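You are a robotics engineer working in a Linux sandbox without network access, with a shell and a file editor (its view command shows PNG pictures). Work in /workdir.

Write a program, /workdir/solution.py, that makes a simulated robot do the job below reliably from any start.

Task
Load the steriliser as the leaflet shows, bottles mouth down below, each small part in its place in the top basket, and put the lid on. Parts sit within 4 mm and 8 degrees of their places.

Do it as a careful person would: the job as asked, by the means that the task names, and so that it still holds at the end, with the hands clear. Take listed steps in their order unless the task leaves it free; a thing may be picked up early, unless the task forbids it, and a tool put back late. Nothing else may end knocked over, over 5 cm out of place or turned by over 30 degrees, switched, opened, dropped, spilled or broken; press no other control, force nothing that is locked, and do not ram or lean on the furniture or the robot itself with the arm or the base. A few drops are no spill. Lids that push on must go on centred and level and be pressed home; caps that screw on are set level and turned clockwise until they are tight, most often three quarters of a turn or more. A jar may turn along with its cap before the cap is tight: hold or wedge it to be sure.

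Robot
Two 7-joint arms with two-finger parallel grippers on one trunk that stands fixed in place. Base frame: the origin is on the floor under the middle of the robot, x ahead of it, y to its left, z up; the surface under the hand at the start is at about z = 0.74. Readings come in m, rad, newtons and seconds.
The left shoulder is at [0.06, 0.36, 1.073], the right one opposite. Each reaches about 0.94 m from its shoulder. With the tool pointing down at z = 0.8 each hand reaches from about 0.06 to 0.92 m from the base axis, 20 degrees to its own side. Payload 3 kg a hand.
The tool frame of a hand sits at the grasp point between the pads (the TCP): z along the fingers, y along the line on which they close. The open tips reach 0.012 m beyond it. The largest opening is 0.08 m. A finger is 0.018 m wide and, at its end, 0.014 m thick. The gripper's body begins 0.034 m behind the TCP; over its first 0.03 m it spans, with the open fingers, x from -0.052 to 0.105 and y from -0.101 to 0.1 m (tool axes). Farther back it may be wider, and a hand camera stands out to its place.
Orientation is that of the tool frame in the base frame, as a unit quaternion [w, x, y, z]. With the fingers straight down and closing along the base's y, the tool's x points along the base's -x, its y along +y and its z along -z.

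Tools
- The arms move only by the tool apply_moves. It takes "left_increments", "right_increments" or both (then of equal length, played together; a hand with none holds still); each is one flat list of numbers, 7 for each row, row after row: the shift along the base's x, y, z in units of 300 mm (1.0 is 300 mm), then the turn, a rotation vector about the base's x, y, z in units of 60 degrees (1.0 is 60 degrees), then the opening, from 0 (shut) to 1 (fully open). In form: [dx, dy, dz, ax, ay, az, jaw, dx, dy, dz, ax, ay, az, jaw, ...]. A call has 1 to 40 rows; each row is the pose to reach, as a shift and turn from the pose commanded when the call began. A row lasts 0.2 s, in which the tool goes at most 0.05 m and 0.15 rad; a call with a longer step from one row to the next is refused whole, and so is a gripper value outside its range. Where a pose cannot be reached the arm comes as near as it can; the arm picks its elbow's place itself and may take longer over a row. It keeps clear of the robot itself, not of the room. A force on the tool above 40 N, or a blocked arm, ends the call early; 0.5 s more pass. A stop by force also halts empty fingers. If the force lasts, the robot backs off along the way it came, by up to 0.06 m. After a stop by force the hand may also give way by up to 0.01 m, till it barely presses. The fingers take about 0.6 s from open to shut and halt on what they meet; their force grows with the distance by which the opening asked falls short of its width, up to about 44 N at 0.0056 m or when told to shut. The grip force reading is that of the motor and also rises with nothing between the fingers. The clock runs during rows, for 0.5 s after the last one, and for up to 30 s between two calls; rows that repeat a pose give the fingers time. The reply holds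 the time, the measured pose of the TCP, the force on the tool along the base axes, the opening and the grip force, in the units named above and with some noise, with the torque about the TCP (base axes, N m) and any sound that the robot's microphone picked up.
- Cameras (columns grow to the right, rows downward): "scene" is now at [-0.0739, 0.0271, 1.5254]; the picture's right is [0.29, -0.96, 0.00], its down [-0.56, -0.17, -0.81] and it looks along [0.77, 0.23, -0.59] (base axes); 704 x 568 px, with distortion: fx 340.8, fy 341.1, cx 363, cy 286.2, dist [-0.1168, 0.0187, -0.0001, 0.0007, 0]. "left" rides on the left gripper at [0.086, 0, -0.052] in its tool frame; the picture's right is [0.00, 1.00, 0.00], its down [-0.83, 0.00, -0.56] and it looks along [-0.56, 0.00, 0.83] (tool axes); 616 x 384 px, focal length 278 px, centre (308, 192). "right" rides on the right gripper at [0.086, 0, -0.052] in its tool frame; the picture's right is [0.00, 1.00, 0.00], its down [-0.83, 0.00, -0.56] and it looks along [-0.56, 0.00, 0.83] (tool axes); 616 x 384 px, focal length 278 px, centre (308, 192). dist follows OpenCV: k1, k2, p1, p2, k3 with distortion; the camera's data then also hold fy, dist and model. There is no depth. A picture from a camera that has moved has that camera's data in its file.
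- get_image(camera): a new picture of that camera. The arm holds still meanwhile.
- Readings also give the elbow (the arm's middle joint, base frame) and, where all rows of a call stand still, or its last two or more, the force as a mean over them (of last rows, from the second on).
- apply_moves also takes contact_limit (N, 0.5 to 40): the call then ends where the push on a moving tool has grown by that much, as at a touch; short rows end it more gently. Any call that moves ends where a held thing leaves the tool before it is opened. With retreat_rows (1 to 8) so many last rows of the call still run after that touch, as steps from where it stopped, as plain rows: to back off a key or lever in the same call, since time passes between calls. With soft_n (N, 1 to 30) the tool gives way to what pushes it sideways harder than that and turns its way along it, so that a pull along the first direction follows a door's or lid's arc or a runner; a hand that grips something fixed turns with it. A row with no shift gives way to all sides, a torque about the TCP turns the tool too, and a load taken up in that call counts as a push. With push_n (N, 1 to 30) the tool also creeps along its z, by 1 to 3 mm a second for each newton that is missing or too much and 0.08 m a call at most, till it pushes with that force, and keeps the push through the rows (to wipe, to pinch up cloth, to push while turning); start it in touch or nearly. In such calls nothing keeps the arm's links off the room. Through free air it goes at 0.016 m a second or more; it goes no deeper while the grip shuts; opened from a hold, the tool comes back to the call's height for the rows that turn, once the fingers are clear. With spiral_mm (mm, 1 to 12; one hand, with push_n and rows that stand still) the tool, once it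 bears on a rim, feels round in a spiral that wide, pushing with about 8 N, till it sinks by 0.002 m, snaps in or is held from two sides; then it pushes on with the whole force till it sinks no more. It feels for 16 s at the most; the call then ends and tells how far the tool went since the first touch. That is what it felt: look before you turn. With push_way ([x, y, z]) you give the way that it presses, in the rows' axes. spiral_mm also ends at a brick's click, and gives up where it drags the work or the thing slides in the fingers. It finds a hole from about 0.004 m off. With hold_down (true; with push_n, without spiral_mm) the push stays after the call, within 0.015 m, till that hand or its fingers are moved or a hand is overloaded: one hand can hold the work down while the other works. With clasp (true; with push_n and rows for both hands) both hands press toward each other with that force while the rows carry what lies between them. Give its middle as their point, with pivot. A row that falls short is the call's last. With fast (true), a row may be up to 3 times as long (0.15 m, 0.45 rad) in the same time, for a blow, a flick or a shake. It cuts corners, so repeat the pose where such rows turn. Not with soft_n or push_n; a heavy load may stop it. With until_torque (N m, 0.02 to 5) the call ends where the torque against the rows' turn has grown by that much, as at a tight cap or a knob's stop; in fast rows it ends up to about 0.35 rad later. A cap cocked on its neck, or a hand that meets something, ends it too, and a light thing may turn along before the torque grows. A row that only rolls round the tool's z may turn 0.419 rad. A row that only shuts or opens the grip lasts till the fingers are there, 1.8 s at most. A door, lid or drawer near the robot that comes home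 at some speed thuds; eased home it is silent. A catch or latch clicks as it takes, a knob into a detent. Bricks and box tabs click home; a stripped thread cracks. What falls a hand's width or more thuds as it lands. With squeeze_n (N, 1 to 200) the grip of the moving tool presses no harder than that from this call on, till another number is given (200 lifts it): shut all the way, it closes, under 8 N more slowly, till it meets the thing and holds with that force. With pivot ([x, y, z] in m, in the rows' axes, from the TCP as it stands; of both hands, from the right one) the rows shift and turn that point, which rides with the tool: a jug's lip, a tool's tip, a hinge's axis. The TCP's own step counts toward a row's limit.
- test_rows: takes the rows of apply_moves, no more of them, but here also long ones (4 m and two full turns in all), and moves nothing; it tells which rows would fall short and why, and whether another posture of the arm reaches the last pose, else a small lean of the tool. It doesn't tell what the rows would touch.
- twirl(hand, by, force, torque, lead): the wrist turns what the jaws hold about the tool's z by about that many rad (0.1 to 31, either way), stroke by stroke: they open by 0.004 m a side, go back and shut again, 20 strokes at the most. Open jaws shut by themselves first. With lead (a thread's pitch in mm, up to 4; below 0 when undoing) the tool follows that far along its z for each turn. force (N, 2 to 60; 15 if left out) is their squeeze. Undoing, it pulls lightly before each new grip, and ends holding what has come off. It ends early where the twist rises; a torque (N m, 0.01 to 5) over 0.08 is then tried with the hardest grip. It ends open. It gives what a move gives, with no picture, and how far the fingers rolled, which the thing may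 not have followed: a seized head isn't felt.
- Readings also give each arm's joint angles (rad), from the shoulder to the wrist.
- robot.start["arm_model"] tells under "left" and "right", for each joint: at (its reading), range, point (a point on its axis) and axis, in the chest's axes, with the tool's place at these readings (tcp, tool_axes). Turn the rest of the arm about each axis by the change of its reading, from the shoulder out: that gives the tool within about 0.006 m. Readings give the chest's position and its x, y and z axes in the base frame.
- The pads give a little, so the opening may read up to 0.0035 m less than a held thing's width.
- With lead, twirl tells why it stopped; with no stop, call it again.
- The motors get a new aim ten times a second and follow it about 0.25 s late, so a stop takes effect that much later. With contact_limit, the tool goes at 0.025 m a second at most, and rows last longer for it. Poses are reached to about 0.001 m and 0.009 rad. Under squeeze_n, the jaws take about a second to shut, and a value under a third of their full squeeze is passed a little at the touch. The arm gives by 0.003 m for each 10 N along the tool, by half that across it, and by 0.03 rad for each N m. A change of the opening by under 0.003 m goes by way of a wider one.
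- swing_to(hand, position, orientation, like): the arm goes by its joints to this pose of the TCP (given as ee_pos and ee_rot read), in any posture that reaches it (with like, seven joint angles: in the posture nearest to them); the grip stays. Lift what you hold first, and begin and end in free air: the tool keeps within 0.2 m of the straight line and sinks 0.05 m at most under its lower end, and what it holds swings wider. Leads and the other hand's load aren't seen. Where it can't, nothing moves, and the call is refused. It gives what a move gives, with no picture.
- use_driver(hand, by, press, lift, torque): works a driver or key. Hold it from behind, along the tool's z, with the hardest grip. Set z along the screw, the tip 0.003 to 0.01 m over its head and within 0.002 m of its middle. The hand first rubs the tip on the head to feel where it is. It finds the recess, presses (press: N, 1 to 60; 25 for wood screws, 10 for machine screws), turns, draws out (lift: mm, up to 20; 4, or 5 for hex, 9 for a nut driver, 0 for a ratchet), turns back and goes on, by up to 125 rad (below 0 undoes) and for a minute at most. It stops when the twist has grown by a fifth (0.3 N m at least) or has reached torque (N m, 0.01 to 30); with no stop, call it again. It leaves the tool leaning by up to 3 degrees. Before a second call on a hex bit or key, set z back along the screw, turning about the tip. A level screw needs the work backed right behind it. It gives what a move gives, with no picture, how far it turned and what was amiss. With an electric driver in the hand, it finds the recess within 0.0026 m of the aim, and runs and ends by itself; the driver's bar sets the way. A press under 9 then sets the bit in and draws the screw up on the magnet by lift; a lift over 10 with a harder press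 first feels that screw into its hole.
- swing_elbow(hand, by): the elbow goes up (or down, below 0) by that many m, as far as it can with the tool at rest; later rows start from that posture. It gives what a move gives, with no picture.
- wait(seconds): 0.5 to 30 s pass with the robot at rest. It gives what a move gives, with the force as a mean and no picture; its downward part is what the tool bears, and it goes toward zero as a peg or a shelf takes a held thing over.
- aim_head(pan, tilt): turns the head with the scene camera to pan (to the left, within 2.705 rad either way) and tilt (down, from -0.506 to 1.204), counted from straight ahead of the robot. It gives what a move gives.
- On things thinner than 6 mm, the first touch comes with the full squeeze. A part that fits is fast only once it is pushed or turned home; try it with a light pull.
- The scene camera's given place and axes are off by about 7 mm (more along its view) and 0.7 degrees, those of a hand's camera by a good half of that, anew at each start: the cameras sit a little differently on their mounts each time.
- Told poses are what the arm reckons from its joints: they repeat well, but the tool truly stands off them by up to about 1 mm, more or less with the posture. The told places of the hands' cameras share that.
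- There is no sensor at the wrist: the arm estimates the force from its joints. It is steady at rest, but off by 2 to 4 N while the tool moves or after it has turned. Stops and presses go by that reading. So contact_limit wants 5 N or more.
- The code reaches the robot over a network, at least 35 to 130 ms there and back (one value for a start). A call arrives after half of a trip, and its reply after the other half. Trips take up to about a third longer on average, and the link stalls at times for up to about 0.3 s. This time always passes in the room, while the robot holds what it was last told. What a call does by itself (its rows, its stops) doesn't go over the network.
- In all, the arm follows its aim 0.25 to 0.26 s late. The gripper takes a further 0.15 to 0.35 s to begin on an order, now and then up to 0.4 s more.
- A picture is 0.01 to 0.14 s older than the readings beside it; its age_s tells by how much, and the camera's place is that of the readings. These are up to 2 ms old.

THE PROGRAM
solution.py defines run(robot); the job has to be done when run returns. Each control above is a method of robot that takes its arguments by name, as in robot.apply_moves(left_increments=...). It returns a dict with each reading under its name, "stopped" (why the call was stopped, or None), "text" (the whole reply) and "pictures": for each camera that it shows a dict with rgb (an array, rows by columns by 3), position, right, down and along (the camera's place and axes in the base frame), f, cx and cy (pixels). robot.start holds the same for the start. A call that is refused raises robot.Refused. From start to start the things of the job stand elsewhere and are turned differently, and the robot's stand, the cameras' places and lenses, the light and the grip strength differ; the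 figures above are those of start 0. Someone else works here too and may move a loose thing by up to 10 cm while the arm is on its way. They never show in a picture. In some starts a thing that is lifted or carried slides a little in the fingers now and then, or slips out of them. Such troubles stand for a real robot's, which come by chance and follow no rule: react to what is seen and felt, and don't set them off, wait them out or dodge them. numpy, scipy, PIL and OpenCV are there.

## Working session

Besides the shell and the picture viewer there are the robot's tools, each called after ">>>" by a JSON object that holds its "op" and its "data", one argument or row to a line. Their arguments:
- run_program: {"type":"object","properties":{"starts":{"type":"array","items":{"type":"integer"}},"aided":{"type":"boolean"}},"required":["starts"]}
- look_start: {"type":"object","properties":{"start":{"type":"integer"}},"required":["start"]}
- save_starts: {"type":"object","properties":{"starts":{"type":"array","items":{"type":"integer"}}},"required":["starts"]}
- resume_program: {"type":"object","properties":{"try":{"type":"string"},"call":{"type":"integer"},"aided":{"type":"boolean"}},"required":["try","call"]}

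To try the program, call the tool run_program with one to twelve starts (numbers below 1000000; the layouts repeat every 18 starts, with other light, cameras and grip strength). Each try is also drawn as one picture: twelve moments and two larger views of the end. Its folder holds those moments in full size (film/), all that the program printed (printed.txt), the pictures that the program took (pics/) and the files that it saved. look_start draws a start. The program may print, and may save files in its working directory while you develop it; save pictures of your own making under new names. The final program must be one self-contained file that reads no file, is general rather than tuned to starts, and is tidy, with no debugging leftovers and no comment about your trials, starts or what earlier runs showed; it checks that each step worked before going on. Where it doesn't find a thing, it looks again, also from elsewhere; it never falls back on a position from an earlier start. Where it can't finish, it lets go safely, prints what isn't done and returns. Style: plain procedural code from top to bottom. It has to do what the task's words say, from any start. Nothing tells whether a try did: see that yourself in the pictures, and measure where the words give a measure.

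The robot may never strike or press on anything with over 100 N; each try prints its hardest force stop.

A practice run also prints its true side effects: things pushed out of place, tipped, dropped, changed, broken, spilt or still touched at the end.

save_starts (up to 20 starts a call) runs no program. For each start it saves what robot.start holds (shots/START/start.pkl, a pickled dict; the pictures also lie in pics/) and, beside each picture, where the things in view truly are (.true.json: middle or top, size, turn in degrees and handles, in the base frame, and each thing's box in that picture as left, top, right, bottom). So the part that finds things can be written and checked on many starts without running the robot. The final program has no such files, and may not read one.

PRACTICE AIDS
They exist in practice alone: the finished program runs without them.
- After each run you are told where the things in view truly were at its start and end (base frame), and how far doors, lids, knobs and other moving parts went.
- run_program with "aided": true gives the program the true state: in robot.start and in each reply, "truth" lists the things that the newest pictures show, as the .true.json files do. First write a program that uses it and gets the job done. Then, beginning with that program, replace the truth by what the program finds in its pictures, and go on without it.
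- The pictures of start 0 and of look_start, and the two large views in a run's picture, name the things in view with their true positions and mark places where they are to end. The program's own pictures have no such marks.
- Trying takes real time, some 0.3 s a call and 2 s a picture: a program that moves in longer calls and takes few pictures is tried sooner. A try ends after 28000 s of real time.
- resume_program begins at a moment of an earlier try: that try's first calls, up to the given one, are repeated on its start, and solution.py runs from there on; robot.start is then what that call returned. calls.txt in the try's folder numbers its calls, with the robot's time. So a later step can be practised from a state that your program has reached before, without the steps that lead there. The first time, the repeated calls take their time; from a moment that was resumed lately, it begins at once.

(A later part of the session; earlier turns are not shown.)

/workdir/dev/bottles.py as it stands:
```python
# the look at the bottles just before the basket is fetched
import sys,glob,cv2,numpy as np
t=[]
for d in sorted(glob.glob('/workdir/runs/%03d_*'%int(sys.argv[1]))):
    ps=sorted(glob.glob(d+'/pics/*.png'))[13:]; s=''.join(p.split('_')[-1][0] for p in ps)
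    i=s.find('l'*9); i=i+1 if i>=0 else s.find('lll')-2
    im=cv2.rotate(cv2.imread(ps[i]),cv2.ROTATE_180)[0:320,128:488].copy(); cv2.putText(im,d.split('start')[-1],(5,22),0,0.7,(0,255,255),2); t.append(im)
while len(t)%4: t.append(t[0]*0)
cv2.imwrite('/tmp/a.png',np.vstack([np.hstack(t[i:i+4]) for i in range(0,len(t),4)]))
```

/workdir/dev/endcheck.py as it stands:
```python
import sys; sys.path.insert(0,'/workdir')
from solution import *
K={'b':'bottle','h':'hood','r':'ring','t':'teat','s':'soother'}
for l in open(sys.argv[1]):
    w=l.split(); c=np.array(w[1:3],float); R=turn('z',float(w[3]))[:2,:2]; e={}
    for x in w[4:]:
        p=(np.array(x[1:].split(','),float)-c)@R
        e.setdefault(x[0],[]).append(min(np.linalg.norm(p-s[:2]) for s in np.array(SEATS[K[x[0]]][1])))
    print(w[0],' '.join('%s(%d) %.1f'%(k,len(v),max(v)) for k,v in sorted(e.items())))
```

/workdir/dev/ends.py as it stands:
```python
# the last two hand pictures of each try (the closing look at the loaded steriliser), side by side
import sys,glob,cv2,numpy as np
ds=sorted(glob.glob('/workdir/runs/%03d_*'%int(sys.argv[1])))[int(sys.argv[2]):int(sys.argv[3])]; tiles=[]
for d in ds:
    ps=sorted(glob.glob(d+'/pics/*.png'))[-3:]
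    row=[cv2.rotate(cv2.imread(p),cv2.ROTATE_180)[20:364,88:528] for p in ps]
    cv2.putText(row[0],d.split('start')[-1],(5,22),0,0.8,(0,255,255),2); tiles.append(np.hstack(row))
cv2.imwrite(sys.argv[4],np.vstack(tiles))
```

>>> {"op": "run_program", "data": {
  "starts": [7200,7201,7202,7203,7204,7205,7206,7207,7208,7209,7210,7211]
}}

```text
start 7200: the program ran to its end; ended at 578 s after 257 calls; force stops 0; side effects: none; picture: runs/025_start7200/film.png
truly, at the start (base frame, m): steriliser base middle [0.606, 0.108, 0.818], turned -77.0 degrees; washed bottle middle [0.828, -0.112, 0.794], turned -90.0 degrees; washed hood middle [0.764, -0.112, 0.765], turned -90.0 degrees; washed ring middle [0.7, -0.112, 0.754], turned -90.0 degrees; latex teat middle [0.636, -0.112, 0.763], turned -90.0 degrees; washed bottle middle [0.828, -0.184, 0.794], turned -90.0 degrees; washed hood middle [0.764, -0.184, 0.765], turned -90.0 degrees; washed ring middle [0.7, -0.184, 0.754], turned -90.0 degrees; latex teat middle [0.636, -0.184, 0.763], turned -90.0 degrees; washed bottle middle [0.828, -0.256, 0.794], turned -90.0 degrees; washed hood middle [0.764, -0.256, 0.765], turned -90.0 degrees; washed ring middle [0.7, -0.256, 0.754], turned -90.0 degrees; latex teat middle [0.636, -0.256, 0.763], turned -90.0 degrees; washed bottle middle [0.828, -0.328, 0.794], turned -90.0 degrees; washed hood middle [0.764, -0.328, 0.765], turned -90.0 degrees; washed ring middle [0.7, -0.328, 0.754], turned -90.0 degrees
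truly, at the end (base frame, m): steriliser base middle [0.606, 0.108, 0.818], turned -77.0 degrees; washed bottle middle [0.584, 0.028, 0.836], turned -87.0 degrees; washed hood middle [0.575, -0.006, 0.915], turned -97.0 degrees; washed ring middle [0.551, 0.096, 0.904], turned -67.0 degrees; latex teat middle [0.564, 0.044, 0.913], turned -107.0 degrees; washed bottle middle [0.552, 0.169, 0.836], turned -87.0 degrees; washed hood middle [0.685, 0.019, 0.915], turned -87.0 degrees; washed ring middle [0.595, 0.159, 0.904], turned -67.0 degrees; latex teat middle [0.54, 0.147, 0.913], turned -87.0 degrees; washed bottle middle [0.662, 0.047, 0.836], turned -87.0 degrees; washed hood middle [0.527, 0.196, 0.915], turned -97.0 degrees; washed ring middle [0.661, 0.121, 0.904], turned -87.0 degrees; latex teat middle [0.673, 0.071, 0.913], turned -87.0 degrees; washed hood middle [0.636, 0.221, 0.915], turned -98.0 degrees; washed ring middle [0.618, 0.058, 0.904], turned -77.0 degrees; latex teat middle [0.649, 0.171, 0.913], turned -107.0 degrees
The steriliser is loaded and its lid is on.

start 7201: the program ran to its end; ended at 636 s after 275 calls; force stops 0; side effects: none; picture: runs/025_start7201/film.png
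truly, at the start (base frame, m): steriliser base middle [0.689, 0.071, 0.818], turned -89.0 degrees; washed bottle middle [0.86, -0.162, 0.794], turned -90.0 degrees; washed hood middle [0.796, -0.162, 0.765], turned -90.0 degrees; washed ring middle [0.732, -0.162, 0.754], turned -90.0 degrees; latex teat middle [0.668, -0.162, 0.763], turned -90.0 degrees; washed bottle middle [0.86, -0.234, 0.794], turned -90.0 degrees; washed hood middle [0.796, -0.234, 0.765], turned -90.0 degrees; washed ring middle [0.732, -0.234, 0.754], turned -90.0 degrees; latex teat middle [0.668, -0.234, 0.763], turned -90.0 degrees; washed bottle middle [0.861, -0.306, 0.794], turned -90.0 degrees; washed hood middle [0.797, -0.306, 0.765], turned -90.0 degrees; washed ring middle [0.733, -0.306, 0.754], turned -90.0 degrees; latex teat middle [0.669, -0.306, 0.763], turned -90.0 degrees; washed bottle middle [0.861, -0.378, 0.794], turned -90.0 degrees; washed hood middle [0.797, -0.378, 0.765], turned -90.0 degrees; washed ring middle [0.733, -0.378, 0.754], turned -90.0 degrees
truly, at the end (base frame, m): steriliser base middle [0.689, 0.071, 0.818], turned -89.0 degrees; washed bottle middle [0.65, -0.002, 0.836], turned -109.0 degrees; washed hood middle [0.636, -0.035, 0.915], turned -59.0 degrees; washed ring middle [0.633, 0.069, 0.904], turned -69.0 degrees; latex teat middle [0.635, 0.017, 0.913], turned -99.0 degrees; washed bottle middle [0.73, 0.0, 0.836], turned -89.0 degrees; washed hood middle [0.631, 0.174, 0.915], turned -89.0 degrees; washed ring middle [0.688, 0.123, 0.904], turned -50.0 degrees; latex teat middle [0.747, 0.02, 0.913], turned -89.0 degrees; washed bottle middle [0.648, 0.142, 0.836], turned -99.0 degrees; washed hood middle [0.746, -0.032, 0.915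], turned -99.0 degrees; washed ring middle [0.746, 0.072, 0.904], turned -89.0 degrees; latex teat middle [0.632, 0.122, 0.913], turned -79.0 degrees; washed hood middle [0.743, 0.175, 0.915], turned -109.0 degrees; washed ring middle [0.691, 0.019, 0.904], turned -89.0 degrees; latex teat middle [0.744, 0.124, 0.913], turned -139.0 degrees
Looking again: a bottle does not show on its seat
The steriliser is loaded and its lid is on.

start 7202: the program ran to its end; ended at 681 s after 284 calls; force stops 0; side effects: none; picture: runs/025_start7202/film.png
truly, at the start (base frame, m): steriliser base middle [0.68, 0.123, 0.818], turned -107.0 degrees; washed bottle middle [0.857, -0.157, 0.794], turned -90.0 degrees; washed hood middle [0.793, -0.158, 0.765], turned -90.0 degrees; washed ring middle [0.729, -0.158, 0.754], turned -90.0 degrees; latex teat middle [0.665, -0.158, 0.763], turned -90.0 degrees; washed bottle middle [0.857, -0.229, 0.794], turned -90.0 degrees; washed hood middle [0.793, -0.23, 0.765], turned -90.0 degrees; washed ring middle [0.729, -0.23, 0.754], turned -90.0 degrees; latex teat middle [0.665, -0.23, 0.763], turned -90.0 degrees; washed bottle middle [0.858, -0.301, 0.794], turned -90.0 degrees; washed hood middle [0.794, -0.302, 0.765], turned -90.0 degrees; washed ring middle [0.73, -0.302, 0.754], turned -90.0 degrees; latex teat middle [0.666, -0.302, 0.763], turned -90.0 degrees; washed bottle middle [0.858, -0.373, 0.794], turned -90.0 degrees; washed hood middle [0.794, -0.374, 0.765], turned -90.0 degrees; washed ring middle [0.73, -0.374, 0.754], turned -90.0 degrees
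truly, at the end (base frame, m): steriliser base middle [0.68, 0.123, 0.818], turned -107.0 degrees; washed hood middle [0.657, 0.238, 0.915], turned -27.0 degrees; washed ring middle [0.666, 0.073, 0.904], turned -87.0 degrees; latex teat middle [0.642, 0.188, 0.913], turned -48.0 degrees; washed bottle middle [0.698, 0.043, 0.836], turned -97.0 degrees; washed hood middle [0.704, 0.008, 0.915], turned -76.0 degrees; washed ring middle [0.627, 0.138, 0.904], turned -108.0 degrees; latex teat middle [0.72, 0.057, 0.913], turned -67.0 degrees; washed hood middle [0.598, 0.039, 0.915], turned -96.0 degrees; washed ring middle [0.735, 0.107, 0.904], turned -88.0 degrees; latex teat middle [0.611, 0.089, 0.913], turned -56.0 degrees; washed hood middle [0.763, 0.206, 0.915], turned -141.0 degrees; washed ring middle [0.695, 0.174, 0.904], turned -77.0 degrees; latex teat middle [0.748, 0.157, 0.913], turned 22.0 degrees; dummy middle [0.651, 0.024, 0.916], turned -106.0 degrees; dummy middle [0.71, 0.223, 0.916], turned 73.0 degrees
Looking again: a ring does not show on its seat
Looking again: a ring is no longer where it was
The steriliser is loaded and its lid is on.

start 7203: the program ran to its end; ended at 602 s after 259 calls; force stops 0; side effects: none; picture: runs/025_start7203/film.png
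truly, at the start (base frame, m): steriliser base middle [0.617, 0.031, 0.818], turned -87.0 degrees; washed bottle middle [0.828, -0.212, 0.794], turned -90.0 degrees; washed hood middle [0.764, -0.212, 0.765], turned -90.0 degrees; washed ring middle [0.7, -0.212, 0.754], turned -90.0 degrees; latex teat middle [0.636, -0.212, 0.763], turned -90.0 degrees; washed bottle middle [0.828, -0.284, 0.794], turned -90.0 degrees; washed hood middle [0.764, -0.284, 0.765], turned -90.0 degrees; washed ring middle [0.7, -0.284, 0.754], turned -90.0 degrees; latex teat middle [0.636, -0.284, 0.763], turned -90.0 degrees; washed bottle middle [0.828, -0.356, 0.794], turned -90.0 degrees; washed hood middle [0.764, -0.356, 0.765], turned -90.0 degrees; washed ring middle [0.7, -0.356, 0.754], turned -90.0 degrees; latex teat middle [0.636, -0.356, 0.763], turned -90.0 degrees; washed bottle middle [0.828, -0.428, 0.794], turned -90.0 degrees; washed hood middle [0.764, -0.428, 0.765], turned -90.0 degrees; washed ring middle [0.7, -0.428, 0.754], turned -90.0 degrees
truly, at the end (base frame, m): steriliser base middle [0.617, 0.031, 0.818], turned -87.0 degrees; washed bottle middle [0.581, -0.044, 0.836], turned -97.0 degrees; washed hood middle [0.567, -0.075, 0.915], turned -88.0 degrees; washed ring middle [0.562, 0.027, 0.904], turned -157.0 degrees; latex teat middle [0.565, -0.024, 0.913], turned -87.0 degrees; washed bottle middle [0.661, -0.039, 0.836], turned -87.0 degrees; washed hood middle [0.679, -0.071, 0.915], turned -88.0 degrees; washed ring middle [0.614, 0.083, 0.904], turned -69.0 degrees; latex teat middle [0.677, -0.019, 0.913], turned -107.0 degrees; washed hood middle [0.556, 0.132, 0.915], turned -97.0 degrees; washed ring middle [0.673, 0.034, 0.904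], turned -87.0 degrees; latex teat middle [0.671, 0.086, 0.913], turned -87.0 degrees; washed hood middle [0.668, 0.137, 0.915], turned -87.0 degrees; washed ring middle [0.621, -0.02, 0.904], turned -77.0 degrees; latex teat middle [0.559, 0.079, 0.913], turned -78.0 degrees; dummy middle [0.611, 0.134, 0.916], turned -87.0 degrees
The steriliser is loaded and its lid is on.

start 7204: the program ran to its end; ended at 594 s after 257 calls; force stops 0; side effects: none; picture: runs/025_start7204/film.png
truly, at the start (base frame, m): steriliser base middle [0.634, 0.019, 0.818], turned -107.0 degrees; washed bottle middle [0.828, -0.212, 0.794], turned -90.0 degrees; washed hood middle [0.764, -0.212, 0.765], turned -90.0 degrees; washed ring middle [0.7, -0.212, 0.754], turned -90.0 degrees; latex teat middle [0.636, -0.212, 0.763], turned -90.0 degrees; washed bottle middle [0.828, -0.284, 0.794], turned -90.0 degrees; washed hood middle [0.764, -0.284, 0.765], turned -90.0 degrees; washed ring middle [0.7, -0.284, 0.754], turned -90.0 degrees; latex teat middle [0.636, -0.284, 0.763], turned -90.0 degrees; washed bottle middle [0.828, -0.356, 0.794], turned -90.0 degrees; washed hood middle [0.764, -0.356, 0.765], turned -90.0 degrees; washed ring middle [0.7, -0.356, 0.754], turned -90.0 degrees; latex teat middle [0.636, -0.356, 0.763], turned -90.0 degrees; washed bottle middle [0.828, -0.428, 0.794], turned -90.0 degrees; washed hood middle [0.764, -0.428, 0.765], turned -90.0 degrees; washed ring middle [0.7, -0.428, 0.754], turned -90.0 degrees
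truly, at the end (base frame, m): steriliser base middle [0.634, 0.019, 0.818], turned -107.0 degrees; washed bottle middle [0.575, -0.039, 0.836], turned -87.0 degrees; washed hood middle [0.551, -0.064, 0.915], turned -47.0 degrees; washed ring middle [0.621, -0.03, 0.904], turned -116.0 degrees; latex teat middle [0.673, -0.046, 0.913], turned -87.0 degrees; washed bottle middle [0.651, -0.062, 0.836], turned -87.0 degrees; washed hood middle [0.611, 0.135, 0.915], turned -87.0 degrees; washed ring middle [0.689, 0.004, 0.904], turned -96.0 degrees; latex teat middle [0.566, -0.015, 0.913], turned -97.0 degrees; washed hood middle [0.659, -0.097, 0.915], turned -87.0 degrees; washed ring middle [0.65, 0.069, 0.904], turned -87.0 degrees; latex teat middle [0.596, 0.086, 0.913], turned -87.0 degrees; washed hood middle [0.718, 0.103, 0.915], turned -97.0 degrees; washed ring middle [0.581, 0.035, 0.904], turned -126.0 degrees; latex teat middle [0.704, 0.053, 0.913], turned -108.0 degrees; dummy middle [0.605, -0.081, 0.916], turned -107.0 degrees
The steriliser is loaded and its lid is on.

start 7205: the program ran to its end; ended at 607 s after 266 calls; force stops 0; side effects: none; picture: runs/025_start7205/film.png
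truly, at the start (base frame, m): steriliser base middle [0.661, 0.076, 0.818], turned -99.0 degrees; washed bottle middle [0.858, -0.162, 0.794], turned -91.0 degrees; washed hood middle [0.794, -0.161, 0.765], turned -91.0 degrees; washed ring middle [0.73, -0.159, 0.754], turned -91.0 degrees; latex teat middle [0.666, -0.158, 0.763], turned -91.0 degrees; washed bottle middle [0.857, -0.234, 0.794], turned -91.0 degrees; washed hood middle [0.793, -0.233, 0.765], turned -91.0 degrees; washed ring middle [0.729, -0.231, 0.754], turned -91.0 degrees; latex teat middle [0.665, -0.23, 0.763], turned -91.0 degrees; washed bottle middle [0.855, -0.306, 0.794], turned -91.0 degrees; washed hood middle [0.791, -0.304, 0.765], turned -91.0 degrees; washed ring middle [0.727, -0.303, 0.754], turned -91.0 degrees; latex teat middle [0.663, -0.302, 0.763], turned -91.0 degrees; washed bottle middle [0.854, -0.378, 0.794], turned -91.0 degrees; washed hood middle [0.79, -0.376, 0.765], turned -91.0 degrees; washed ring middle [0.726, -0.375, 0.754], turned -91.0 degrees
truly, at the end (base frame, m): steriliser base middle [0.661, 0.076, 0.818], turned -99.0 degrees; washed bottle middle [0.611, 0.011, 0.836], turned -109.0 degrees; washed hood middle [0.589, -0.018, 0.915], turned -79.0 degrees; washed ring middle [0.606, 0.084, 0.904], turned -119.0 degrees; latex teat middle [0.613, 0.136, 0.913], turned -90.0 degrees; washed bottle middle [0.69, -0.002, 0.836], turned -89.0 degrees; washed hood middle [0.733, 0.169, 0.915], turned -20.0 degrees; washed ring middle [0.669, 0.127, 0.904], turned -70.0 degrees; latex teat middle [0.598, 0.033, 0.913], turned -90.0 degrees; washed hood middle [0.622, 0.187, 0.915], turned -59.0 degrees; washed ring middle [0.717, 0.067, 0.904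], turned -89.0 degrees; latex teat middle [0.709, 0.015, 0.913], turned -89.0 degrees; washed hood middle [0.699, -0.036, 0.915], turned -69.0 degrees; washed ring middle [0.653, 0.024, 0.904], turned -89.0 degrees; latex teat middle [0.725, 0.118, 0.913], turned -119.0 degrees; dummy middle [0.643, -0.028, 0.916], turned -100.0 degrees
The steriliser is loaded and its lid is on.

start 7206: the program ran to its end; ended at 617 s after 274 calls; force stops 0; side effects: none; picture: runs/025_start7206/film.png
truly, at the start (base frame, m): steriliser base middle [0.656, 0.088, 0.818], turned -85.0 degrees; washed bottle middle [0.864, -0.162, 0.794], turned -90.0 degrees; washed hood middle [0.8, -0.162, 0.765], turned -90.0 degrees; washed ring middle [0.736, -0.162, 0.754], turned -90.0 degrees; latex teat middle [0.672, -0.162, 0.763], turned -90.0 degrees; washed bottle middle [0.864, -0.234, 0.794], turned -90.0 degrees; washed hood middle [0.8, -0.234, 0.765], turned -90.0 degrees; washed ring middle [0.736, -0.234, 0.754], turned -90.0 degrees; latex teat middle [0.672, -0.234, 0.763], turned -90.0 degrees; washed bottle middle [0.864, -0.306, 0.794], turned -90.0 degrees; washed hood middle [0.8, -0.306, 0.765], turned -90.0 degrees; washed ring middle [0.736, -0.306, 0.754], turned -90.0 degrees; latex teat middle [0.672, -0.306, 0.763], turned -90.0 degrees; washed bottle middle [0.864, -0.378, 0.794], turned -90.0 degrees; washed hood middle [0.8, -0.378, 0.765], turned -90.0 degrees; washed ring middle [0.736, -0.378, 0.754], turned -90.0 degrees
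truly, at the end (base frame, m): steriliser base middle [0.656, 0.088, 0.818], turned -85.0 degrees; washed bottle middle [0.623, 0.012, 0.836], turned -95.0 degrees; washed hood middle [0.611, -0.021, 0.915], turned -95.0 degrees; washed ring middle [0.601, 0.083, 0.904], turned -104.0 degrees; latex teat middle [0.594, 0.135, 0.913], turned -85.0 degrees; washed bottle middle [0.702, 0.02, 0.836], turned -125.0 degrees; washed hood middle [0.721, -0.01, 0.915], turned -95.0 degrees; washed ring middle [0.651, 0.14, 0.904], turned -65.0 degrees; latex teat middle [0.606, 0.031, 0.913], turned -94.0 degrees; washed hood middle [0.59, 0.185, 0.915], turned -94.0 degrees; washed ring middle [0.713, 0.093, 0.904], turned -84.0 degrees; latex teat middle [0.716, 0.041, 0.913], turned -85.0 degrees; washed hood middle [0.703, 0.196, 0.915], turned -94.0 degrees; washed ring middle [0.66, 0.037, 0.904], turned -85.0 degrees; latex teat middle [0.706, 0.145, 0.913], turned -95.0 degrees; dummy middle [0.665, -0.016, 0.916], turned -85.0 degrees
Looking again: a bottle does not show on its seat
The steriliser is loaded and its lid is on.

start 7207: the program ran to its end; ended at 595 s after 259 calls; force stops 0; side effects: none; picture: runs/025_start7207/film.png
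truly, at the start (base frame, m): steriliser base middle [0.612, 0.062, 0.818], turned -106.0 degrees; washed bottle middle [0.83, -0.208, 0.794], turned -89.0 degrees; washed hood middle [0.766, -0.209, 0.765], turned -89.0 degrees; washed ring middle [0.702, -0.21, 0.754], turned -89.0 degrees; latex teat middle [0.638, -0.211, 0.763], turned -89.0 degrees; washed bottle middle [0.831, -0.28, 0.794], turned -89.0 degrees; washed hood middle [0.767, -0.281, 0.765], turned -89.0 degrees; washed ring middle [0.703, -0.282, 0.754], turned -89.0 degrees; latex teat middle [0.639, -0.283, 0.763], turned -89.0 degrees; washed bottle middle [0.832, -0.352, 0.794], turned -89.0 degrees; washed hood middle [0.768, -0.353, 0.765], turned -89.0 degrees; washed ring middle [0.704, -0.354, 0.754], turned -89.0 degrees; latex teat middle [0.64, -0.355, 0.763], turned -89.0 degrees; washed bottle middle [0.833, -0.424, 0.794], turned -89.0 degrees; washed hood middle [0.769, -0.425, 0.765], turned -89.0 degrees; washed ring middle [0.705, -0.426, 0.754], turned -89.0 degrees
truly, at the end (base frame, m): steriliser base middle [0.612, 0.062, 0.818], turned -106.0 degrees; washed bottle middle [0.555, 0.003, 0.836], turned -95.0 degrees; washed hood middle [0.587, 0.176, 0.915], turned -86.0 degrees; washed ring middle [0.6, 0.011, 0.904], turned -85.0 degrees; latex teat middle [0.681, 0.097, 0.913], turned -96.0 degrees; washed bottle middle [0.632, -0.018, 0.836], turned -105.0 degrees; washed hood middle [0.639, -0.054, 0.915], turned -86.0 degrees; washed ring middle [0.668, 0.047, 0.904], turned -95.0 degrees; latex teat middle [0.572, 0.127, 0.913], turned -85.0 degrees; washed hood middle [0.531, -0.024, 0.915], turned -86.0 degrees; washed ring middle [0.628, 0.112, 0.904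], turned -86.0 degrees; latex teat middle [0.546, 0.027, 0.913], turned -105.0 degrees; washed bottle middle [0.593, 0.142, 0.836], turned -86.0 degrees; washed hood middle [0.696, 0.147, 0.915], turned -96.0 degrees; washed ring middle [0.559, 0.077, 0.904], turned -26.0 degrees; latex teat middle [0.653, -0.003, 0.913], turned -85.0 degrees
The steriliser is loaded and its lid is on.

start 7208: the program ran to its end; ended at 592 s after 257 calls; force stops 0; side effects: none; picture: runs/025_start7208/film.png
truly, at the start (base frame, m): steriliser base middle [0.627, 0.048, 0.818], turned -111.0 degrees; washed bottle middle [0.828, -0.212, 0.794], turned -90.0 degrees; washed hood middle [0.764, -0.212, 0.765], turned -90.0 degrees; washed ring middle [0.7, -0.212, 0.754], turned -90.0 degrees; latex teat middle [0.636, -0.212, 0.763], turned -90.0 degrees; washed bottle middle [0.828, -0.284, 0.794], turned -90.0 degrees; washed hood middle [0.764, -0.284, 0.765], turned -90.0 degrees; washed ring middle [0.7, -0.284, 0.754], turned -90.0 degrees; latex teat middle [0.636, -0.284, 0.763], turned -90.0 degrees; washed bottle middle [0.828, -0.356, 0.794], turned -90.0 degrees; washed hood middle [0.764, -0.356, 0.765], turned -90.0 degrees; washed ring middle [0.7, -0.356, 0.754], turned -90.0 degrees; latex teat middle [0.636, -0.356, 0.763], turned -90.0 degrees; washed bottle middle [0.828, -0.428, 0.794], turned -90.0 degrees; washed hood middle [0.764, -0.428, 0.765], turned -90.0 degrees; washed ring middle [0.7, -0.428, 0.754], turned -90.0 degrees
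truly, at the end (base frame, m): steriliser base middle [0.627, 0.048, 0.818], turned -111.0 degrees; washed bottle middle [0.564, -0.006, 0.836], turned -91.0 degrees; washed hood middle [0.538, -0.03, 0.915], turned -71.0 degrees; washed ring middle [0.609, -0.001, 0.904], turned -111.0 degrees; latex teat middle [0.66, -0.021, 0.913], turned -91.0 degrees; washed bottle middle [0.638, -0.034, 0.836], turned -88.0 degrees; washed hood middle [0.642, -0.07, 0.915], turned -91.0 degrees; washed ring middle [0.68, 0.028, 0.904], turned -97.0 degrees; latex teat middle [0.557, 0.019, 0.913], turned -86.0 degrees; washed hood middle [0.612, 0.164, 0.915], turned -91.0 degrees; washed ring middle [0.646, 0.096, 0.904], turned -92.0 degrees; latex teat middle [0.592, 0.117, 0.913], turned -91.0 degrees; washed hood middle [0.717, 0.125, 0.915], turned -91.0 degrees; washed ring middle [0.574, 0.068, 0.904], turned -81.0 degrees; latex teat middle [0.697, 0.076, 0.913], turned -115.0 degrees; dummy middle [0.59, -0.05, 0.916], turned -111.0 degrees
The steriliser is loaded and its lid is on.

start 7209: the program ran to its end; ended at 593 s after 257 calls; force stops 0; side effects: none; picture: runs/025_start7209/film.png
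truly, at the start (base frame, m): steriliser base middle [0.634, 0.096, 0.818], turned -83.0 degrees; washed bottle middle [0.828, -0.212, 0.794], turned -90.0 degrees; washed hood middle [0.764, -0.212, 0.765], turned -90.0 degrees; washed ring middle [0.7, -0.212, 0.754], turned -90.0 degrees; latex teat middle [0.636, -0.212, 0.763], turned -90.0 degrees; washed bottle middle [0.828, -0.284, 0.794], turned -90.0 degrees; washed hood middle [0.764, -0.284, 0.765], turned -90.0 degrees; washed ring middle [0.7, -0.284, 0.754], turned -90.0 degrees; latex teat middle [0.636, -0.284, 0.763], turned -90.0 degrees; washed bottle middle [0.828, -0.356, 0.794], turned -90.0 degrees; washed hood middle [0.764, -0.356, 0.765], turned -90.0 degrees; washed ring middle [0.7, -0.356, 0.754], turned -90.0 degrees; latex teat middle [0.636, -0.356, 0.763], turned -90.0 degrees; washed bottle middle [0.828, -0.428, 0.794], turned -90.0 degrees; washed hood middle [0.764, -0.428, 0.765], turned -90.0 degrees; washed ring middle [0.7, -0.428, 0.754], turned -90.0 degrees
truly, at the end (base frame, m): steriliser base middle [0.634, 0.096, 0.818], turned -83.0 degrees; washed hood middle [0.678, 0.206, 0.915], turned -13.0 degrees; washed ring middle [0.641, 0.046, 0.904], turned -83.0 degrees; latex teat middle [0.696, 0.052, 0.913], turned -83.0 degrees; washed bottle middle [0.603, 0.02, 0.836], turned -93.0 degrees; washed hood middle [0.701, 0.0, 0.915], turned -94.0 degrees; washed ring middle [0.628, 0.149, 0.904], turned -73.0 degrees; latex teat middle [0.586, 0.039, 0.913], turned -93.0 degrees; washed hood middle [0.591, -0.012, 0.915], turned -93.0 degrees; washed ring middle [0.691, 0.103, 0.904], turned -83.0 degrees; latex teat middle [0.572, 0.143, 0.913], turned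 -83.0 degrees; washed bottle middle [0.683, 0.029, 0.836], turned -93.0 degrees; washed hood middle [0.567, 0.194, 0.915], turned -94.0 degrees; washed ring middle [0.579, 0.09, 0.904], turned -54.0 degrees; latex teat middle [0.684, 0.155, 0.913], turned -114.0 degrees; dummy middle [0.646, -0.007, 0.916], turned -83.0 degrees
The steriliser is loaded and its lid is on.

start 7210: the program ran to its end; ended at 601 s after 259 calls; force stops 0; side effects: none; picture: runs/025_start7210/film.png
truly, at the start (base frame, m): steriliser base middle [0.654, 0.097, 0.818], turned -100.0 degrees; washed bottle middle [0.862, -0.159, 0.794], turned -89.0 degrees; washed hood middle [0.798, -0.161, 0.765], turned -89.0 degrees; washed ring middle [0.734, -0.162, 0.754], turned -89.0 degrees; latex teat middle [0.67, -0.163, 0.763], turned -89.0 degrees; washed bottle middle [0.863, -0.231, 0.794], turned -89.0 degrees; washed hood middle [0.799, -0.233, 0.765], turned -89.0 degrees; washed ring middle [0.735, -0.234, 0.754], turned -89.0 degrees; latex teat middle [0.671, -0.235, 0.763], turned -89.0 degrees; washed bottle middle [0.864, -0.303, 0.794], turned -89.0 degrees; washed hood middle [0.8, -0.305, 0.765], turned -89.0 degrees; washed ring middle [0.736, -0.306, 0.754], turned -89.0 degrees; latex teat middle [0.672, -0.307, 0.763], turned -89.0 degrees; washed bottle middle [0.866, -0.375, 0.794], turned -89.0 degrees; washed hood middle [0.802, -0.377, 0.765], turned -89.0 degrees; washed ring middle [0.738, -0.378, 0.754], turned -89.0 degrees
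truly, at the end (base frame, m): steriliser base middle [0.654, 0.097, 0.818], turned -100.0 degrees; washed bottle middle [0.602, 0.033, 0.836], turned -100.0 degrees; washed hood middle [0.727, 0.188, 0.915], turned -20.0 degrees; washed ring middle [0.644, 0.046, 0.904], turned -90.0 degrees; latex teat middle [0.607, 0.157, 0.913], turned -91.0 degrees; washed bottle middle [0.681, 0.02, 0.836], turned -90.0 degrees; washed hood middle [0.616, 0.207, 0.915], turned -70.0 degrees; washed ring middle [0.71, 0.086, 0.904], turned -90.0 degrees; latex teat middle [0.699, 0.036, 0.913], turned -91.0 degrees; washed bottle middle [0.628, 0.174, 0.836], turned -60.0 degrees; washed hood middle [0.58, 0.004, 0.915], turned -90.0 degrees; washed ring middle [0.663, 0.147, 0.904], turned -79.0 degrees; latex teat middle [0.589, 0.055, 0.913], turned -91.0 degrees; washed hood middle [0.691, -0.015, 0.915], turned -86.0 degrees; washed ring middle [0.6, 0.105, 0.904], turned -89.0 degrees; latex teat middle [0.717, 0.137, 0.913], turned -111.0 degrees
The steriliser is loaded and its lid is on.

start 7211: the program ran to its end; ended at 670 s after 287 calls; force stops 0; side effects: none; picture: runs/025_start7211/film.png
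truly, at the start (base frame, m): steriliser base middle [0.663, 0.123, 0.818], turned -107.0 degrees; washed bottle middle [0.858, -0.162, 0.794], turned -90.0 degrees; washed hood middle [0.794, -0.161, 0.765], turned -90.0 degrees; washed ring middle [0.73, -0.161, 0.754], turned -90.0 degrees; latex teat middle [0.666, -0.161, 0.763], turned -90.0 degrees; washed bottle middle [0.858, -0.234, 0.794], turned -90.0 degrees; washed hood middle [0.794, -0.233, 0.765], turned -90.0 degrees; washed ring middle [0.73, -0.233, 0.754], turned -90.0 degrees; latex teat middle [0.666, -0.233, 0.763], turned -90.0 degrees; washed bottle middle [0.858, -0.306, 0.794], turned -90.0 degrees; washed hood middle [0.794, -0.305, 0.765], turned -90.0 degrees; washed ring middle [0.73, -0.305, 0.754], turned -90.0 degrees; latex teat middle [0.666, -0.305, 0.763], turned -90.0 degrees; washed bottle middle [0.857, -0.378, 0.794], turned -90.0 degrees; washed hood middle [0.793, -0.377, 0.765], turned -90.0 degrees; washed ring middle [0.729, -0.377, 0.754], turned -90.0 degrees
truly, at the end (base frame, m): steriliser base middle [0.663, 0.123, 0.818], turned -107.0 degrees; washed bottle middle [0.604, 0.065, 0.836], turned -107.0 degrees; washed hood middle [0.747, 0.205, 0.915], turned -17.0 degrees; washed ring middle [0.648, 0.073, 0.904], turned -107.0 degrees; latex teat middle [0.595, 0.089, 0.913], turned -107.0 degrees; washed bottle middle [0.68, 0.042, 0.836], turned -97.0 degrees; washed hood middle [0.64, 0.238, 0.915], turned -27.0 degrees; washed ring middle [0.717, 0.106, 0.904], turned -97.0 degrees; latex teat middle [0.702, 0.057, 0.913], turned -87.0 degrees; washed bottle middle [0.646, 0.203, 0.836], turned -117.0 degrees; washed hood middle [0.579, 0.04,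 0.915], turned -87.0 degrees; washed ring middle [0.678, 0.172, 0.904], turned -78.0 degrees; latex teat middle [0.626, 0.188, 0.913], turned -136.0 degrees; washed hood middle [0.686, 0.007, 0.915], turned -97.0 degrees; washed ring middle [0.609, 0.139, 0.904], turned -88.0 degrees; latex teat middle [0.732, 0.156, 0.913], turned -127.0 degrees
Looking again: a basket is no longer where it was
Looking again: a lid slipped out of the fingers
The steriliser is loaded and its lid is on.
```

```bash
cd /workdir && cmp solution.py backup/final_v2.py && echo "solution = final_v2" && cat > dev/ends25.txt <<'EOF'
7200 606 108 -77 b584,28 h575,-6 r551,96 t564,44 b552,169 h685,19 r595,159 t540,147 b662,47 h527,196 r661,121 t673,71 h636,221 r618,58 t649,171
7201 689 71 -89 b650,-2 h636,-35 r633,69 t635,17 b730,0 h631,174 r688,123 t747,20 b648,142 h746,-32 r746,72 t632,122 h743,175 r691,19 t744,124
7202 680 123 -107 h657,238 r666,73 t642,188 b698,43 h704,8 r627,138 t720,57 h598,39 r735,107 t611,89 h763,206 r695,174 t748,157 s651,24 s710,223
7203 617 31 -87 b581,-44 h567,-75 r562,27 t565,-24 b661,-39 h679,-71 r614,83 t677,-19 h556,132 r673,34 t671,86 h668,137 r621,-20 t559,79 s611,134
7204 634 19 -107 b575,-39 h551,-64 r621,-30 t673,-46 b651,-62 h611,135 r689,4 t566,-15 h659,-97 r650,69 t596,86 h718,103 r581,35 t704,53 s605,-81
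7205 661 76 -99 b611,11 h589,-18 r606,84 t613,136 b690,-2 h733,169 r669,127 t598,33 h622,187 r717,67 t709,15 h699,-36 r653,24 t725,118 s643,-28
7206 656 88 -85 b623,12 h611,-21 r601,83 t594,135 b702,20 h721,-10 r651,140 t606,31 h590,185 r713,93 t716,41 h703,196 r660,37 t706,145 s665,-16
7207 612 62 -106 b555,3 h587,176 r600,11 t681,97 b632,-18 h639,-54 r668,47 t572,127 h531,-24 r628,112 t546,27 b593,142 h696,147 r559,77 t653,-3
7208 627 48 -111 b564,-6 h538,-30 r609,-1 t660,-21 b638,-34 h642,-70 r680,28 t557,19 h612,164 r646,96 t592,117 h717,125 r574,68 t697,76 s590,-50
7209 634 96 -83 h678,206 r641,46 t696,52 b603,20 h701,0 r628,149 t586,39 h591,-12 r691,103 t572,143 b683,29 h567,194 r579,90 t684,155 s646,-7
7210 654 97 -100 b602,33 h727,188 r644,46 t607,157 b681,20 h616,207 r710,86 t699,36 b628,174 h580,4 r663,147 t589,55 h691,-15 r600,105 t717,137
7211 663 123 -107 b604,65 h747,205 r648,73 t595,89 b680,42 h640,238 r717,106 t702,57 b646,203 h579,40 r678,172 t626,188 h686,7 r609,139 t732,156
EOF
python3 dev/endcheck.py dev/ends25.txt; python3 dev/ends.py 25 0 6 /tmp/e1.png; python3 dev/ends.py 25 6 12 /tmp/e2.png; python3 dev/bottles.py 25
```

```text
solution = final_v2
7200 b(3) 1.2 h(4) 1.5 r(4) 0.8 t(4) 1.3
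7201 b(3) 0.4 h(4) 1.6 r(4) 1.1 t(4) 1.5
7202 b(1) 1.0 h(4) 2.2 r(4) 1.5 s(2) 1.5 t(4) 1.7
7203 b(2) 1.0 h(4) 1.2 r(4) 1.6 s(1) 1.0 t(4) 1.7
7204 b(2) 0.9 h(4) 1.9 r(4) 2.3 s(1) 1.5 t(4) 1.4
7205 b(2) 1.0 h(4) 1.2 r(4) 0.8 s(1) 2.2 t(4) 1.2
7206 b(2) 1.0 h(4) 2.1 r(4) 1.2 s(1) 0.4 t(4) 1.7
7207 b(3) 1.5 h(4) 2.1 r(4) 2.5 t(4) 2.2
7208 b(2) 1.1 h(4) 1.2 r(4) 0.8 s(1) 0.9 t(4) 1.4
7209 b(2) 0.7 h(4) 2.1 r(4) 1.7 s(1) 0.7 t(4) 2.2
7210 b(3) 1.2 h(4) 2.3 r(4) 2.1 t(4) 1.9
7211 b(3) 0.9 h(4) 1.1 r(4) 0.8 t(4) 1.7
```

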